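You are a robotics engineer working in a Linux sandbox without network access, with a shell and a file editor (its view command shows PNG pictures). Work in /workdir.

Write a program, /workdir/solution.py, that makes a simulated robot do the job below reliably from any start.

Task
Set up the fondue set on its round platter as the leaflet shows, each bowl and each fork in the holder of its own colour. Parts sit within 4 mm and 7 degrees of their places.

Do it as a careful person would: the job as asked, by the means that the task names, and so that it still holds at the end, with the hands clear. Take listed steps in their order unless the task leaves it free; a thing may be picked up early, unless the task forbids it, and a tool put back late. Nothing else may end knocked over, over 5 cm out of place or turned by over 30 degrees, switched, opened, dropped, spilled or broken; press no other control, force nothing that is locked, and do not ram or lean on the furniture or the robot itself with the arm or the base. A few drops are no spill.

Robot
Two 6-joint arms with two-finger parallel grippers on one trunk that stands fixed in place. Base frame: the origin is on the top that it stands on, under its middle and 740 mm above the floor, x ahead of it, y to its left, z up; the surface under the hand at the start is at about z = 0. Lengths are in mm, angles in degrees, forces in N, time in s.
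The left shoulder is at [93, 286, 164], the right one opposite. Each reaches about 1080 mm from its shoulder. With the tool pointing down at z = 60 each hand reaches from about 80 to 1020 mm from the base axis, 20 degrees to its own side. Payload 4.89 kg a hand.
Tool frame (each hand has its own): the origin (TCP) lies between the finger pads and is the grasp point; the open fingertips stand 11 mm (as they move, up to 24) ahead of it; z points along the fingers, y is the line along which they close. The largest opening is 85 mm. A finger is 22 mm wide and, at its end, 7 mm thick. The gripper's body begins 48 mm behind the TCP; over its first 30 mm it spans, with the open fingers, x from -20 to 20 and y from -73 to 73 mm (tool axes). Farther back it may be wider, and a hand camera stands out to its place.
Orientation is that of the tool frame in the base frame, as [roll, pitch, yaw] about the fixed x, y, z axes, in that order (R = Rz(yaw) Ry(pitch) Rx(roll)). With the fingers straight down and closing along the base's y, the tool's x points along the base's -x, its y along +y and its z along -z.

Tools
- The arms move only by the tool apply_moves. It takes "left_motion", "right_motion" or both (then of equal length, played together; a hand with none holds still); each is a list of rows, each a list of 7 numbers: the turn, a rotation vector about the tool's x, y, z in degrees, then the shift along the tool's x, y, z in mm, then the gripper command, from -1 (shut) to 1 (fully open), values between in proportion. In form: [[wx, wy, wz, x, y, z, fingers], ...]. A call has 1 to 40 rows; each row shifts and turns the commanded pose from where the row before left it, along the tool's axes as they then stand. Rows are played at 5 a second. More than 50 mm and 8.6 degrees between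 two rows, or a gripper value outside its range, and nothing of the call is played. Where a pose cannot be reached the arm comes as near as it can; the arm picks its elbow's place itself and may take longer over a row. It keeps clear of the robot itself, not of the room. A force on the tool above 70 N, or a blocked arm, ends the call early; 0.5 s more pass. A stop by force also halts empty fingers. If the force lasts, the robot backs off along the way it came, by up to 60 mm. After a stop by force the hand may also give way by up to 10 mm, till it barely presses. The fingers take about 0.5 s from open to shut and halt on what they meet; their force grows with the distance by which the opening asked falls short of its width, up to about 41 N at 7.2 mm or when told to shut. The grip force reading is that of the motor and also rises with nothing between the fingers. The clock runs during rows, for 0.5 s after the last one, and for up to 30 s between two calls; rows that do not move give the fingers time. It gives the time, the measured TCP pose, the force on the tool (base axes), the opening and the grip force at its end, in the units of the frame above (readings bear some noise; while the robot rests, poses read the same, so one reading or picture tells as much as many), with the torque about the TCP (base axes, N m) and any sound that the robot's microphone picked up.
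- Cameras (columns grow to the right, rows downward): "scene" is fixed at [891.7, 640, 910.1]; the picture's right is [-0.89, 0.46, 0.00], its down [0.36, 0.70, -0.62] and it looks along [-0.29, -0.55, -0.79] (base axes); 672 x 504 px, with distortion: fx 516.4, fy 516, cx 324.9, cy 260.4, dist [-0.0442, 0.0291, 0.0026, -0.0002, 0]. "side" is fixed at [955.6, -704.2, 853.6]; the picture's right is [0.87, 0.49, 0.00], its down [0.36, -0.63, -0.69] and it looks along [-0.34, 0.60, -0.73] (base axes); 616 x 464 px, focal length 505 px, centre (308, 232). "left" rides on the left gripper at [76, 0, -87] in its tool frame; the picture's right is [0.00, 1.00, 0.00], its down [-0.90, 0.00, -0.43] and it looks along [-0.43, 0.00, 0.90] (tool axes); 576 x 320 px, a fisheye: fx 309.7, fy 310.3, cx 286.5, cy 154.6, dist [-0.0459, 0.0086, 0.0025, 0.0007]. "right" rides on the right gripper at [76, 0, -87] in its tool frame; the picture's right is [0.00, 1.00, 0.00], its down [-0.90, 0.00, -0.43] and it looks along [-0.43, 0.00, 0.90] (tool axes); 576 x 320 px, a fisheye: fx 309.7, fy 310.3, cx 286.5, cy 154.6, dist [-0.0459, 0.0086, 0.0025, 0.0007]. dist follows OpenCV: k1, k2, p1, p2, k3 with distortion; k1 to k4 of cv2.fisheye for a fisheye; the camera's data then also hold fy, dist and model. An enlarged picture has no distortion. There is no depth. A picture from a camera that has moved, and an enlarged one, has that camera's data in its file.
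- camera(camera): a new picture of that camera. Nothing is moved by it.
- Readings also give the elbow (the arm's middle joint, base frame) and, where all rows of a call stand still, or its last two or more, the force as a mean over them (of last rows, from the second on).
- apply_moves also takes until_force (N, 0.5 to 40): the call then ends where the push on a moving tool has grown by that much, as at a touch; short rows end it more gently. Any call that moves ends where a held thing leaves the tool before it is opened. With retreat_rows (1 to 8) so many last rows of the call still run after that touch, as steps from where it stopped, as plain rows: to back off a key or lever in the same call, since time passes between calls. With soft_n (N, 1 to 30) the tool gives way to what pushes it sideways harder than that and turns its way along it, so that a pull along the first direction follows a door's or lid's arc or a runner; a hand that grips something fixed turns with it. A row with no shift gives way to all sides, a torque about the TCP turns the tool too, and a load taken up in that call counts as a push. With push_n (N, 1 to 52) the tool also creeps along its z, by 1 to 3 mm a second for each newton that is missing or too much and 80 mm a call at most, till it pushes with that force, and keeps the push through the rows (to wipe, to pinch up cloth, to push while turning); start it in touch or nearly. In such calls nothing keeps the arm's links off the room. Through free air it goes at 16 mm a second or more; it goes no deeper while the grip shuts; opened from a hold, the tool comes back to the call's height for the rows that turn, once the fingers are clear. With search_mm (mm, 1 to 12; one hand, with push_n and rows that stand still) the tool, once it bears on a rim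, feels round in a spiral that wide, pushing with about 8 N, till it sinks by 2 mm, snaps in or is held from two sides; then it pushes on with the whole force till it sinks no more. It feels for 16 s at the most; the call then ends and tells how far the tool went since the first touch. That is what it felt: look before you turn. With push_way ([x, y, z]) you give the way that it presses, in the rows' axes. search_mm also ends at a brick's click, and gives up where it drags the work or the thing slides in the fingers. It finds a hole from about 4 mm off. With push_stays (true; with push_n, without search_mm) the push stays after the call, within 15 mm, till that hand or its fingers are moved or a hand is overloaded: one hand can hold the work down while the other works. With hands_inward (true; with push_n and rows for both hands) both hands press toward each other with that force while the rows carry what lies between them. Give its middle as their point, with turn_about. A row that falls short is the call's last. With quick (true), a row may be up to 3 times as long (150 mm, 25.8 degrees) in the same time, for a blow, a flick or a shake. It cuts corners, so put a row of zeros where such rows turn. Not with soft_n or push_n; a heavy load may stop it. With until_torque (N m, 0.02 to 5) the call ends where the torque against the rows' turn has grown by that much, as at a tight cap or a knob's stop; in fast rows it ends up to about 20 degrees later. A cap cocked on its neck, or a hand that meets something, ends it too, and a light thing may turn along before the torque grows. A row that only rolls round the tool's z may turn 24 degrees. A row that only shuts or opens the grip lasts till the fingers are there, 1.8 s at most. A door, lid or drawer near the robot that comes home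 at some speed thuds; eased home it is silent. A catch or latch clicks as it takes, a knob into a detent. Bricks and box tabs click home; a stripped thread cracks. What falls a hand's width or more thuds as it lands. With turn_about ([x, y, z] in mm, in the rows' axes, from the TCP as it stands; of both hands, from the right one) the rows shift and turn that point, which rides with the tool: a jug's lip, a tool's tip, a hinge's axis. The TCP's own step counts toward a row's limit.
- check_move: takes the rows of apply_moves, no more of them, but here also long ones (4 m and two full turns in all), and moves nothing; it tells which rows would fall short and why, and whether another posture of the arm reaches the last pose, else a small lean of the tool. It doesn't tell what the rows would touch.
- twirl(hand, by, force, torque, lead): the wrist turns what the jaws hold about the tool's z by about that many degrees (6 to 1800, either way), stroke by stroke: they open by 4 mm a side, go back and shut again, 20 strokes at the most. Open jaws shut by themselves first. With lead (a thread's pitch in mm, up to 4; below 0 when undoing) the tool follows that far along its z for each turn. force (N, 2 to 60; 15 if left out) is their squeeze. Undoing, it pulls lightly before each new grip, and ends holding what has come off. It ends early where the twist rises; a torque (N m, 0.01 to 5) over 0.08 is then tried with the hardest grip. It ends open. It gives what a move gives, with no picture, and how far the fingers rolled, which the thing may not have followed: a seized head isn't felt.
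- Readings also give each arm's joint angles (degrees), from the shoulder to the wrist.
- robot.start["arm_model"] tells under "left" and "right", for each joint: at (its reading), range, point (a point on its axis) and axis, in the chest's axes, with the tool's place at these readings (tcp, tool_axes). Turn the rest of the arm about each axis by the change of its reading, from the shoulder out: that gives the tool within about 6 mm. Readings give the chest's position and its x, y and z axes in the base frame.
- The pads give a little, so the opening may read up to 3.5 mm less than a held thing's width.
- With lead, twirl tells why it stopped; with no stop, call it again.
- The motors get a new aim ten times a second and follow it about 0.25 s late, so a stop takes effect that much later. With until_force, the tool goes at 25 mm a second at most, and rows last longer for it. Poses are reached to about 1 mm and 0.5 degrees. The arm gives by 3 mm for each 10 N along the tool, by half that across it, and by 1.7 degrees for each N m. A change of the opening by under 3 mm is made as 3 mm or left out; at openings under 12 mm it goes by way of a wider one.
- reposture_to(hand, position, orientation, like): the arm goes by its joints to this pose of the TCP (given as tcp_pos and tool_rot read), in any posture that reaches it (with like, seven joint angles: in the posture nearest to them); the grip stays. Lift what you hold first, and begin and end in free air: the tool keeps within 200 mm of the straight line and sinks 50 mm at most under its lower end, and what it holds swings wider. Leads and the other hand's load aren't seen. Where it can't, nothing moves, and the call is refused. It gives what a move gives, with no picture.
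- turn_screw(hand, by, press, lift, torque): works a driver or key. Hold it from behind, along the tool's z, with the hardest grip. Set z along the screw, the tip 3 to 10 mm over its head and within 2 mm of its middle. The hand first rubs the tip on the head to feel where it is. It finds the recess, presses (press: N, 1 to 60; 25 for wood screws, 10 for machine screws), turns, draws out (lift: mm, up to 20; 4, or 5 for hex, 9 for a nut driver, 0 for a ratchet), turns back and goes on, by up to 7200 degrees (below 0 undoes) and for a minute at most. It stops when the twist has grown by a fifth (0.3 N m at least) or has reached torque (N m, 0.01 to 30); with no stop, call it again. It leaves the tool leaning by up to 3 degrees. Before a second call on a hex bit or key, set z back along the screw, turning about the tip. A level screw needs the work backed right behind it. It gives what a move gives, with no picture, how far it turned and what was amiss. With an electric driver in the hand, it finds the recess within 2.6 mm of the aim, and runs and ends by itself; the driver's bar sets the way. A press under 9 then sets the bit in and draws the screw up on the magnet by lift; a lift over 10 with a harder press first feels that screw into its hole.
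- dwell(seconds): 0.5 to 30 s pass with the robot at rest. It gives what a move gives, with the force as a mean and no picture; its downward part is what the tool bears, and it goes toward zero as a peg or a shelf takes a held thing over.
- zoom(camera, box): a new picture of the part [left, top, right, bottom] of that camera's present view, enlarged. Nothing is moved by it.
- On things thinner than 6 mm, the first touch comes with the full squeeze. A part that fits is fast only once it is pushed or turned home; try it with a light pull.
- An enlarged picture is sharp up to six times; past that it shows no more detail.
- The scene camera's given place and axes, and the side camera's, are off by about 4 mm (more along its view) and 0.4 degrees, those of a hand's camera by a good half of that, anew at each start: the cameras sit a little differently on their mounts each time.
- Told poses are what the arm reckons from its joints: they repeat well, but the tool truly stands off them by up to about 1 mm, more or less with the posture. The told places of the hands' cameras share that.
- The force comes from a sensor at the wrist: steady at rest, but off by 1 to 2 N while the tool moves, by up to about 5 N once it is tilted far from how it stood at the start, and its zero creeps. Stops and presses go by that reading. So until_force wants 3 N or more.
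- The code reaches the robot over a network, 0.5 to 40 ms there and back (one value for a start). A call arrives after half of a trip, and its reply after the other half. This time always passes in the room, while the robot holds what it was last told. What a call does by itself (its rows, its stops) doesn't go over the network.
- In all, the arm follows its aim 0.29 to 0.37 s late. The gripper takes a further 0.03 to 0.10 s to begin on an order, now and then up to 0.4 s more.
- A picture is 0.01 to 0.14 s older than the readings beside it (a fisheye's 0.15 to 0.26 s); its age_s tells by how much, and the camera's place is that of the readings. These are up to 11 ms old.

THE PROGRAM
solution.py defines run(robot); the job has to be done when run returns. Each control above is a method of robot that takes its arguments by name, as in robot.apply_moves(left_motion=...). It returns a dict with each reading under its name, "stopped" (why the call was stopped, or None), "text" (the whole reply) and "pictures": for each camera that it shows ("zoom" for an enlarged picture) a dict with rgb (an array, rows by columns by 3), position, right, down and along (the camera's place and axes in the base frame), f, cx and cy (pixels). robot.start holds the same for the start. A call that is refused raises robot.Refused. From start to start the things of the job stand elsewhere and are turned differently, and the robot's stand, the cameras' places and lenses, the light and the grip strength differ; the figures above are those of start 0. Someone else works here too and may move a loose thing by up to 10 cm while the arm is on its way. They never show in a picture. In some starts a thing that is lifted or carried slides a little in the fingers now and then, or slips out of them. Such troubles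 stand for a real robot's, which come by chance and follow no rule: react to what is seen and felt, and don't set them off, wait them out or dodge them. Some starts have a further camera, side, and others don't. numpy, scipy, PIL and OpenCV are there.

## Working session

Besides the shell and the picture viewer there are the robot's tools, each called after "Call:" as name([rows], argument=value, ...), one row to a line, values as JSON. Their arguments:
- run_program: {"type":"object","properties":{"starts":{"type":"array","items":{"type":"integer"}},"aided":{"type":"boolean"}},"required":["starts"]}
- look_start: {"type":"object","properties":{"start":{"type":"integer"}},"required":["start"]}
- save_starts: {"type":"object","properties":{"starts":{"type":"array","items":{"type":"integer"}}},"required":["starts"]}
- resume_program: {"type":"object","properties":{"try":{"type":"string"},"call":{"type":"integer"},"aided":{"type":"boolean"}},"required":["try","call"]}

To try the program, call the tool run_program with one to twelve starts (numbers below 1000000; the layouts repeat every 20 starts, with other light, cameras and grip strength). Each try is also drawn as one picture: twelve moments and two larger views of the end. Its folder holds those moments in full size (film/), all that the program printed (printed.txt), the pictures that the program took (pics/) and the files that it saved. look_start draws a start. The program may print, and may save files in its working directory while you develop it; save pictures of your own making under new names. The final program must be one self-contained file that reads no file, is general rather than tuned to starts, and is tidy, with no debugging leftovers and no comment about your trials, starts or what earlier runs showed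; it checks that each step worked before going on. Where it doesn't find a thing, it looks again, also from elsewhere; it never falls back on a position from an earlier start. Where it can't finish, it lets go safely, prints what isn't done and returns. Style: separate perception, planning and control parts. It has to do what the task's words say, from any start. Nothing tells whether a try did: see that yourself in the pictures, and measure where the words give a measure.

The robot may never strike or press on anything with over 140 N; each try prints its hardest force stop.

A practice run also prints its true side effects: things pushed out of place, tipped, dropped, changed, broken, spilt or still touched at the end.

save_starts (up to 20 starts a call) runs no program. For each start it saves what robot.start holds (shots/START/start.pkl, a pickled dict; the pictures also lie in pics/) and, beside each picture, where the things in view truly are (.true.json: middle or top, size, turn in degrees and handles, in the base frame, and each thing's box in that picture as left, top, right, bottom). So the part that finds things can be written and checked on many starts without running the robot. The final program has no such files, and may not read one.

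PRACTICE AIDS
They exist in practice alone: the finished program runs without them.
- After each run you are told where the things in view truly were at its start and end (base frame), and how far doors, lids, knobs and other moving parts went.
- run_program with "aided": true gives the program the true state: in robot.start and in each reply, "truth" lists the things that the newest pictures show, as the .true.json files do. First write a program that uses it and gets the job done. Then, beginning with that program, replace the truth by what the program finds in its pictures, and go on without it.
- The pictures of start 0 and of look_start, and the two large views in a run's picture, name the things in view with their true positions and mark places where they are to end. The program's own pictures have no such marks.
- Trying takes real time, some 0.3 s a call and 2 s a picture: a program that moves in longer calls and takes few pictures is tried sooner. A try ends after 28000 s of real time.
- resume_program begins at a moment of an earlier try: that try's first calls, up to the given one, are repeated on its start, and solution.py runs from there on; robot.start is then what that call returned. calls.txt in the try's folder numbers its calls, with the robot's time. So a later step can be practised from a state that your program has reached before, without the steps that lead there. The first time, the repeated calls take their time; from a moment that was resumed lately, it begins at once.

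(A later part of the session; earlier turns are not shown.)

View /workdir/runs/021_start9/film.png

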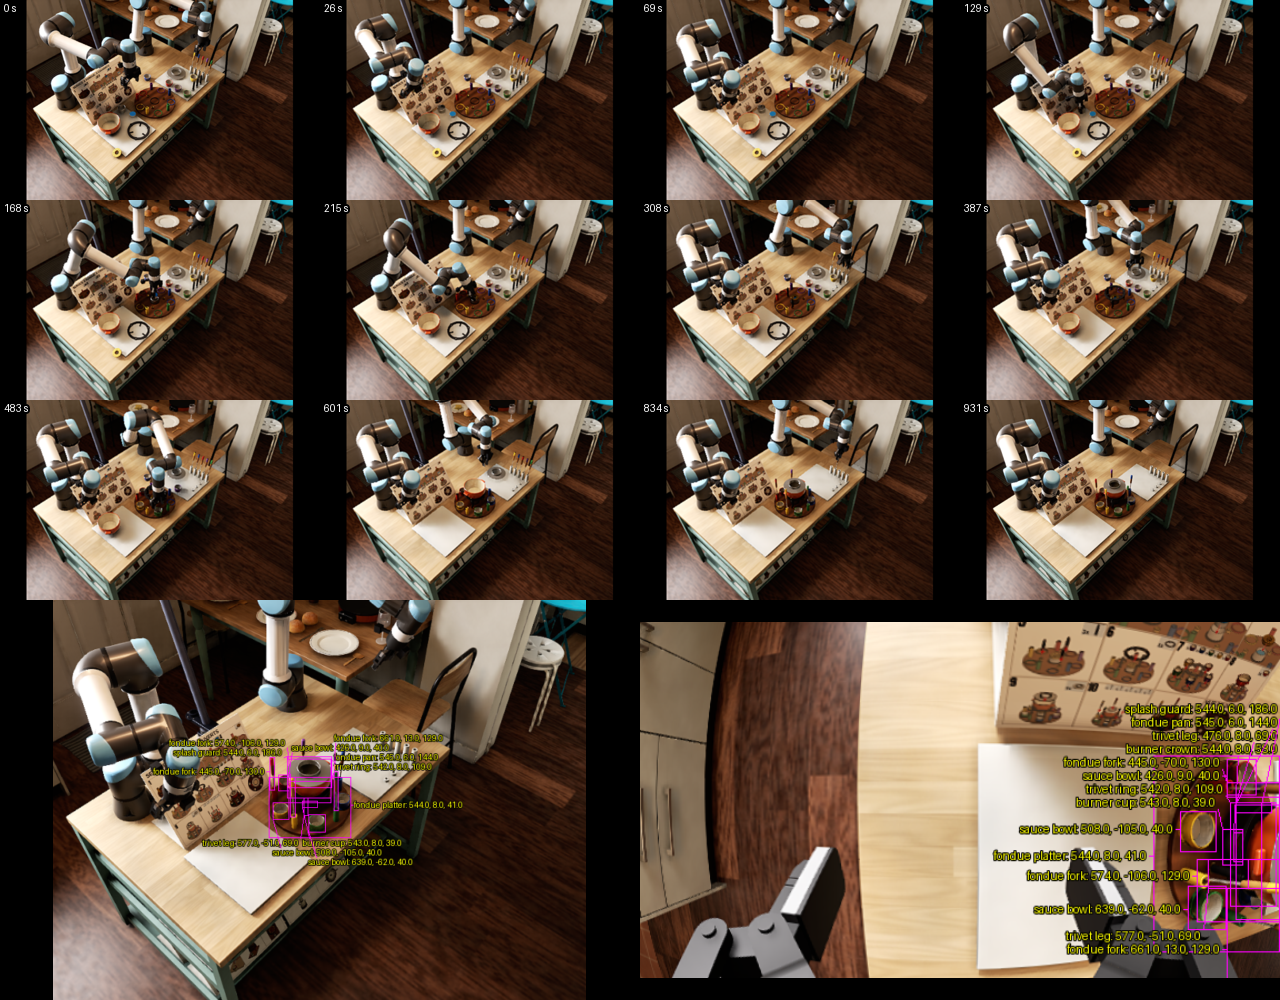

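```bash
cd /workdir; wc -l src/*.py; cat src/1_geometry.py src/2_shapes.py
```

```text
   97 src/1_geometry.py
  255 src/2_shapes.py
  471 src/3_perception.py
  222 src/4_planning.py
   95 src/5_scene.py
  106 src/6_control.py
  342 src/7_job.py
 1588 total
"""Sets up a fondue set on its platter with two arms and their hand cameras.

Sections: geometry, shapes, perception, planning, control, the job.
Lengths are in mm, angles in degrees, forces in N; a pose is a 4 x 4 matrix.
"""
from collections import Counter
from contextlib import suppress
from copy import copy
from dataclasses import dataclass, field
from functools import cached_property, lru_cache
from itertools import islice, product

import cv2
import numpy as np
from numpy.linalg import inv, norm
from scipy.optimize import least_squares, linear_sum_assignment
from scipy.spatial.transform import Rotation


# =============================================================================
# Geometry
# =============================================================================

def frame(position=(0, 0, 0), axes=np.eye(3)):
    pose = np.eye(4)
    pose[:3, :3], pose[:3, 3] = axes, position
    return pose


def shift(x=0.0, y=0.0, z=0.0):
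    return frame((x, y, z))


def turn(x=0.0, y=0.0, z=0.0):
    return frame(axes=Rotation.from_rotvec([x, y, z], degrees=True).as_matrix())


def polar(radius, angle, z=0.0):
    """The pose at this radius and angle, with its x axis pointing outward."""
    return turn(z=angle) @ shift(radius, 0, z)


def carry(pose, points):
    return np.asarray(points, float) @ pose[:3, :3].T + pose[:3, 3]


def nudged(pose, steps, pivot):
    """The poses reached by each row of steps: a shift, and a turn about the pivot."""
    steps = np.atleast_2d(steps)
    turns = Rotation.from_rotvec(steps[:, 3:], degrees=True).as_matrix()
    poses = np.tile(np.eye(4), (len(steps), 1, 1))
    poses[:, :3, :3] = turns @ pose[:3, :3]
    poses[:, :3, 3] = pivot + steps[:, :3] + turns @ (pose[:3, 3] - pivot)
    return poses


def rotation_vector(pose):
    return Rotation.from_matrix(pose[:3, :3]).as_rotvec(degrees=True)


def wrap(angle, period=360.0):
    return (angle + period / 2) % period - period / 2


def heading(pose):
    """The turn about the vertical, read from the pose's y axis."""
    return np.degrees(np.arctan2(-pose[0, 1], pose[1, 1]))


def tilt(pose):
    return np.degrees(np.arccos(np.clip(pose[2, 2], -1, 1)))


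def upright(pose, z):
    """The same place and heading, standing level at height z."""
    return shift(pose[0, 3], pose[1, 3], z) @ turn(z=heading(pose))


def apart(first, second):
    """The horizontal distance between two poses."""
    return norm(first[:2, 3] - second[:2, 3])


def segment(start, end, spacing):
    count = max(2, int(norm(np.subtract(end, start)) / spacing) + 1)
    return np.linspace(start, end, count)


def revolve(radius, z, spacing, least=1):
    count = max(least, int(2 * np.pi * radius / spacing))
    angle = np.linspace(0, 2 * np.pi, count, endpoint=False)
    return np.stack([radius * np.cos(angle), radius * np.sin(angle), np.full(count, z)], 1)


DOWN = turn(y=180)


# =============================================================================
# Shapes: the parts of the set and the robot's hand
# =============================================================================

class Solid:
    """A body turned about its z axis, with the edges that a camera can see on it.

    section: its outline in (r, z); rims: visible circles (r, z); walls: stretches
    (r0, z0, r1, z1) that show a silhouette; lines: straight edges of attachments.
    A plain body shows no contrast against itself, so only its contour counts.
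    """
    CELL = 0.25

    def __init__(self, section, rims=(), walls=(), lines=(), plain=False):
        self.section = np.array(section, float)
        self.rims, self.walls, self.lines, self.plain = rims, walls, lines, plain
        self.radius, self.height = self.section.max(0)

    @cached_property
    def _filled(self):
        cells = np.round(self.section / self.CELL).astype(np.int32) + [0, 4]
        filled = cv2.fillPoly(np.zeros(cells.max(0)[::-1] + 5, np.uint8), [cells], 1)
        return cv2.erode(filled, np.ones((5, 5), np.uint8)).astype(bool)

    @cached_property
    def skin(self):
        """Points that cover the whole surface."""
        corners = zip(self.section, np.roll(self.section, -1, 0))
        rings = [revolve(r, z, 1.5) for a, b in corners for r, z in segment(a, b, 1.5)]
        return np.concatenate(rings + [segment(a, b, 1.5) for a, b in self.lines])

    def edges(self, eye):
        """Edge points and their directions, for a camera at eye."""
        points, ways = [np.zeros((0, 3))], [np.zeros((0, 3))]
        for r, z in self.rims:
            ring = revolve(r, z, 2.2 * np.sqrt(r / 7), 16)
            points.append(ring)
            ways.append(np.cross([0, 0, 1 / r], ring))
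        lines = list(self.lines)
        for (r0, z0, r1, z1), side in product(self.walls, (-1, 1)):
            reach = (r0 + (r1 - r0) * (eye[2] - z0) / (z1 - z0)) / (norm(eye[:2]) + 1e-6)
            if abs(reach) < 0.9:
                angle = np.arctan2(eye[1], eye[0]) + side * np.arccos(reach)
                c, s = np.cos(angle), np.sin(angle)
                lines.append(((r0 * c, r0 * s, z0), (r1 * c, r1 * s, z1)))
        for start, end in lines:
            way = np.subtract(end, start)
            points.append(segment(start, end, max(3.5, norm(way) / 24)))
            ways.append(np.tile(way / norm(way), (len(points[-1]), 1)))
        return np.concatenate(points), np.concatenate(ways)

    def blocks(self, points, eye, behind=False):
        """Whether the body lies between each point and the eye (or behind the point)."""
        rays = eye - points
        rays /= norm(rays, axis=1, keepdims=True)
        offset = [0, 0, self.height / 2] - points
        along = (offset * rays).sum(1)
        room = self.radius ** 2 + self.height ** 2 / 4 - (offset ** 2).sum(1) + along ** 2
        near = np.flatnonzero(room > 0)
        t = along[near, None] + np.sqrt(room[near, None]) * np.linspace(-1, 1, 90)
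        probes = points[near, None] + t[..., None] * rays[near, None]
        rows, columns = self._filled.shape
        r = np.minimum(np.hypot(probes[..., 0], probes[..., 1]) / self.CELL + 0.5, columns - 1)
        z = np.clip(probes[..., 2] / self.CELL + 4.5, 0, rows - 1)
        blocked = np.zeros(len(points), bool)
        blocked[near] = (self._filled[z.astype(int), r.astype(int)] & (behind | (t > 0))).any(1)
        return blocked


def tube(inner, outer, height, top_face, walls=False):
    section = [(inner, 0), (outer, 0), (outer, height), (top_face[0], height),
               (inner, height - top_face[0] + inner)]
    return Solid(section, [(r, height) for r in top_face],
                 [(outer, 5, outer, height - 3)] if walls else ())


def post(radius, height):
    return Solid([(0, 0), (radius, 0), (radius, height), (0, height)])


def alone(solid):
    """A model is a list of solids with their poses; this one has a single solid."""
    return [(solid, np.eye(4))]


def placed(model, pose):
    return [(solid, pose @ at) for solid, at in model]


PLATTER_TOP, PLATTER_RADIUS, MAT_TOP = 22.0, 150.0, 12.0
RING_PLACES = [polar(118, 180 + 72 * k, PLATTER_TOP) for k in range(5)]
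TUBE_PLACES = [polar(126, 72 * k, PLATTER_TOP) for k in range(5)]
SOCKET_PLACES = [polar(68, 180 + 120 * k, PLATTER_TOP) for k in range(3)]
BOWL_RING = tube(24.5, 28.6, 6, (26.3, 28.4))
FORK_TUBE = tube(5.75, 10.5, 60, (7.3, 10.0), walls=True)
SOCKET = tube(4.3, 9.5, 12, (5.3, 8.9))
PLATTER = (alone(Solid([(0, 0), (150, 0), (150, 22), (0, 22)], [(149.5, 22)]))
           + [(tube(28.5, 32.6, 6, (30.3, 32.4)), shift(z=PLATTER_TOP))]
           + [(BOWL_RING, at) for at in RING_PLACES]
           + [(FORK_TUBE, at) for at in TUBE_PLACES]
           + [(SOCKET, at) for at in SOCKET_PLACES])

CUP = alone(Solid([(0, 0), (28, 0), (28, 34), (26.6, 34), (25, 32.4), (25, 4), (0, 4)],
                  [(28, 33.8), (25, 33.5), (28, 0.8)], [(28, 3, 28, 31)]))
TIN = alone(Solid([(0, 0), (23, 0), (23, 21), (0, 21)],
                  [(21, 21), (22.7, 20.5), (23, 1)], [(23, 3, 23, 18)]))
CROWN = alone(Solid([(13, 0), (24, 0), (24, 6), (29, 6), (29, 16), (13, 16)],
                    [(28.6, 15.9), (13.5, 15.9), (28.8, 6.2)]))
LEG = alone(Solid([(0, 0), (4, 0), (4, 11), (7, 11), (7, 81), (4, 81), (4, 92), (0, 92)],
                  [(4, 1), (7, 11.3), (7, 80.7), (4, 91)], [(7, 13, 7, 79), (4, 83, 4, 90)],
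                  plain=True))
SPOKE = [((57, 4.5, 3), (37, 4.5, 3)), ((57, -4.5, 3), (37, -4.5, 3))]
EYE = Solid([(4.7, 0), (10.5, 0), (10.5, 9), (4.7, 9)],
            [(10.5, 8.7), (10.5, 0.3), (4.7, 8), (4.7, 1)], plain=True)
TRIVET = (alone(Solid([(59, 0), (74, 0), (74, 9), (61, 9), (59, 7)],
                      [(73.8, 8.5), (73.7, 0.3), (59, 6.5), (59, 0.8)], plain=True,
                      lines=[carry(turn(z=120 * k), line) for k in range(3) for line in SPOKE]))
          + [(EYE, polar(68, 180 + 120 * k)) for k in range(3)])
BOWL = alone(Solid([(0, 0), (23.3, 0), (23.3, 8), (27.9, 20), (27.9, 35), (24.9, 35),
                    (24.9, 20), (20, 4), (0, 4)],
                   [(27.9, 35), (24.9, 35), (23.2, 0.8)], [(27.9, 21, 27.9, 33)]))
HANDLE = [((76, 17.5, 57), (90, 17.5, 57)), ((76, -17.5, 57), (90, -17.5, 57)),
          ((92, -15, 57), (92, 15, 57))]
PAN = alone(Solid([(0, 0), (57, 0), (57, 8), (74, 35), (74, 72), (70.2, 72), (70.2, 35),
                   (53, 5), (0, 5)], [(74.1, 71.8), (70.25, 71.8)],
                  lines=[carry(turn(z=side), line) for side in (90, 270) for line in HANDLE]))
GUARD = alone(Solid([(65, 0), (68.5, 0), (68.5, 7), (76.5, 7), (76.5, 10), (40, 10), (40, 26),
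                     (37.3, 26), (37.3, 7), (65, 7)], [(39.85, 25.7), (37.3, 26), (76.7, 9.3)]))
TINE = [((0, 3.9, 0), (0, 3.9, 23)), ((0, 2.5, 0), (0, 2.5, 22)), ((0, 3.9, 23), (0, 2, 30)),
        ((-0.7, 2.5, 0), (-0.7, 3.9, 0))]
FORK = alone(Solid([(0, 30), (2, 30), (2, 135), (4, 135), (6.2, 146), (6.2, 187), (6.45, 187), (6.45, 213),
                    (4.5, 215), (0, 215)], [(4, 135), (6.45, 187), (6.2, 213.5)],
                   [(2.05, 34, 2.05, 132), (4, 135, 6.2, 146), (6.2, 147, 6.2, 184), (6.45, 188, 6.45, 212)],
                   [np.multiply(line, (1, side, 1)) for side in (-1, 1) for line in TINE]))
CAP = alone(Solid([(0, 187), (6.45, 187), (6.45, 213), (4.5, 215), (0, 215)],
                  [(6.45, 187), (6.2, 213.5)], [(6.45, 188, 6.45, 212)], plain=True))

LEAFLET_CORNERS = np.array([(0, -212, 1), (0, 212, 1), (-147, 212, 264), (-147, -212, 264)], float)
LEAFLET = alone(Solid([(0, 0), (1, 0), (1, 1)],
                      lines=list(zip(LEAFLET_CORNERS, np.roll(LEAFLET_CORNERS, -1, 0)))))


def leaflet_points(pose, spacing):
    a, b, c, d = carry(pose, LEAFLET_CORNERS)
    return np.concatenate([segment(*ends, spacing) for ends in zip(segment(a, d, spacing), segment(b, c, spacing))])


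@dataclass(frozen=True)
class Kind:
    """What a sort of part looks like, and how it is held and seated.

    paint: rings (colour, r, z) on it, None standing for the part's own colour;
    width: what the fingers close on; tips: the height on it that they reach down to;
    depth: how far it enters its holder while it is held; play: its room there to each side;
    fall: how far it sinks on when it is let go; rims: radii of the circles on its top;
    period: its symmetry (0 if round); wall: the radius of the wall that the fingers pinch
    (0 if they go across it); spots: the angles at which it may be held; stand: for a rod,
    what it stands in at first; bar: the stretch (z0, z1) of a rod that has its colour.
    """
    model: list
    paint: list
    width: float
    tips: float
    depth: float
    play: float
    fall: float = 0.0
    rims: tuple = ()
    period: float = 0.0
    wall: float = 0.0
    spots: tuple = tuple(range(0, 360, 15))
    stand: Solid = None
    bar: tuple = ()

    @property
    def radius(self):
        return self.model[0][0].radius

    @property
    def height(self):
        return self.model[0][0].height

    def shown(self, pose):
        """The model of a loose part in this pose: an upright rod's foot is hidden in its stand."""
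        return self.model + alone(self.stand) if self.stand and tilt(pose) < 20 else self.model

    @property
    def clearance(self):
        """How far the hand rises from its grip to hover clear of the part."""
        return self.height - self.tips + 20 + 0.5 * self.radius


KINDS = {
    "cup": Kind(CUP, [("grey", 16, 34), ("grey", 26.5, 34)], 56, 11, 6, 0.6, rims=(28, 25)),
    "tin": Kind(TIN, [("sky", 8, 21), ("sky", 17, 21)], 46, 11, 10, 1.5, fall=20, rims=(22,)),
    "crown": Kind(CROWN, [("gold", 16, 16), ("gold", 26, 16)], 58, 6.5, 6, 0.9, rims=(28.5, 13.5)),
    "leg": Kind(LEG, [("dark", 2, z) for z in (25, 45, 65, 80)], 14, 42, 11, 0.5,
                stand=post(11, 12), bar=(11, 81)),
    "trivet": Kind(TRIVET, [("dark", 63, 9), ("dark", 70, 9)], 15, 1.5, 11, 0.6, rims=(74, 59),
                   period=120, wall=66.5, spots=tuple(range(30, 360, 60))),
    "bowl": Kind(BOWL, [(None, 26.4, 35)], 55, 16, 6, 1.0, rims=(27.9, 24.9)),
    "pan": Kind(PAN, [("orange", 72, 72)], 4, 38, 5, 1.4, rims=(74, 70.2), period=180, wall=72.1,
                spots=tuple(side + angle for side in (0, 180) for angle in range(-45, 46, 15))),
    "guard": Kind(GUARD, [("grey", 50, 10), ("grey", 68, 10)], 3, 11.5, 7, 1.3, rims=(38.7, 76.5), wall=38.7),
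    "fork": Kind(FORK, [(None, 2, 195), (None, 2, 208)], 13, 172, 60, 1.5,
                 stand=post(11, 70), bar=(187, 215)),
}

COLOURS = ("red", "yellow", "green", "blue", "purple")
# Each shade: hue and its half width, the range of saturation, the range of brightness against white.
YELLOW = (53, 14, 0.33, 9, 0.4, 9)
PAINTS = {
    "red": [(2, 11, 0.33, 9, 0.25, 9)],
    "yellow": [YELLOW],
    "green": [(118, 42, 0.17, 9, 0.15, 9)],
    "blue": [(230, 18, 0.2, 9, 0.15, 9)],
    "purple": [(288, 30, 0.16, 9, 0.15, 9)],
    "sky": [(205, 14, 0.35, 9, 0.4, 9)],
    "gold": [(39, 13, 0.62, 9, 0.2, 9), YELLOW],
    "orange": [(14, 10, 0.48, 9, 0.4, 9)],
    "grey": [(0, 360, -1, 0.36, 0.25, 9)],
    "dark": [(0, 360, -1, 0.4, -1, 0.48), (0, 360, -1, 9, -1, 0.24)],
}

WIDEST = 85.0
CAMERA_PLACE = np.array([76.0, 0.0, -87.0])
CAMERA_PITCH = 25.45


def finger_reach(opening):
    """How far the fingertips stand ahead of the TCP."""
    return np.sqrt(57 ** 2 - (opening / 2 - 5.5) ** 2) - 32.4


def hand_boxes(opening):
    """The hand as boxes (low corner, high corner) in the tool frame; fingers first."""
    tip, pad = finger_reach(opening), opening / 2
    finger = [((-11, pad, tip - 38), (11, pad + 7.5, tip)),
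              ((-8, pad, tip - 45), (8, pad + 14, tip - 6)),
              ((-15, pad, tip - 60), (15, pad + 22, tip - 36)),
              ((-15, pad, tip - 62), (15, pad + 31, tip - 43)),
              ((-20, 0, -100), (20, 62 + opening / 6, -48))]
    mirrored = [((a[0], -b[1], a[2]), (b[0], -a[1], b[2])) for a, b in finger]
    body = [((-40, -40, -150), (40, 40, -72)), ((-58, -25, -130), (0, 25, -78)),
            ((40, -25, -135), (102, 25, -78))]
    return np.array(finger + mirrored + body, float)


def hand_blocks(points, eye, opening):
    """Whether the fingers lie between each point and the eye (all in the tool frame)."""
    boxes = hand_boxes(opening)[:10] + np.array([-0.8, 0.8])[:, None]
    t = (boxes - eye) / (points - eye + 1e-9)[:, None, None]
    enter, leave = t.min(2).max(2), t.max(2).min(2)
    return ((enter < leave) & (enter < 1) & (leave > 0)).any(1)
```

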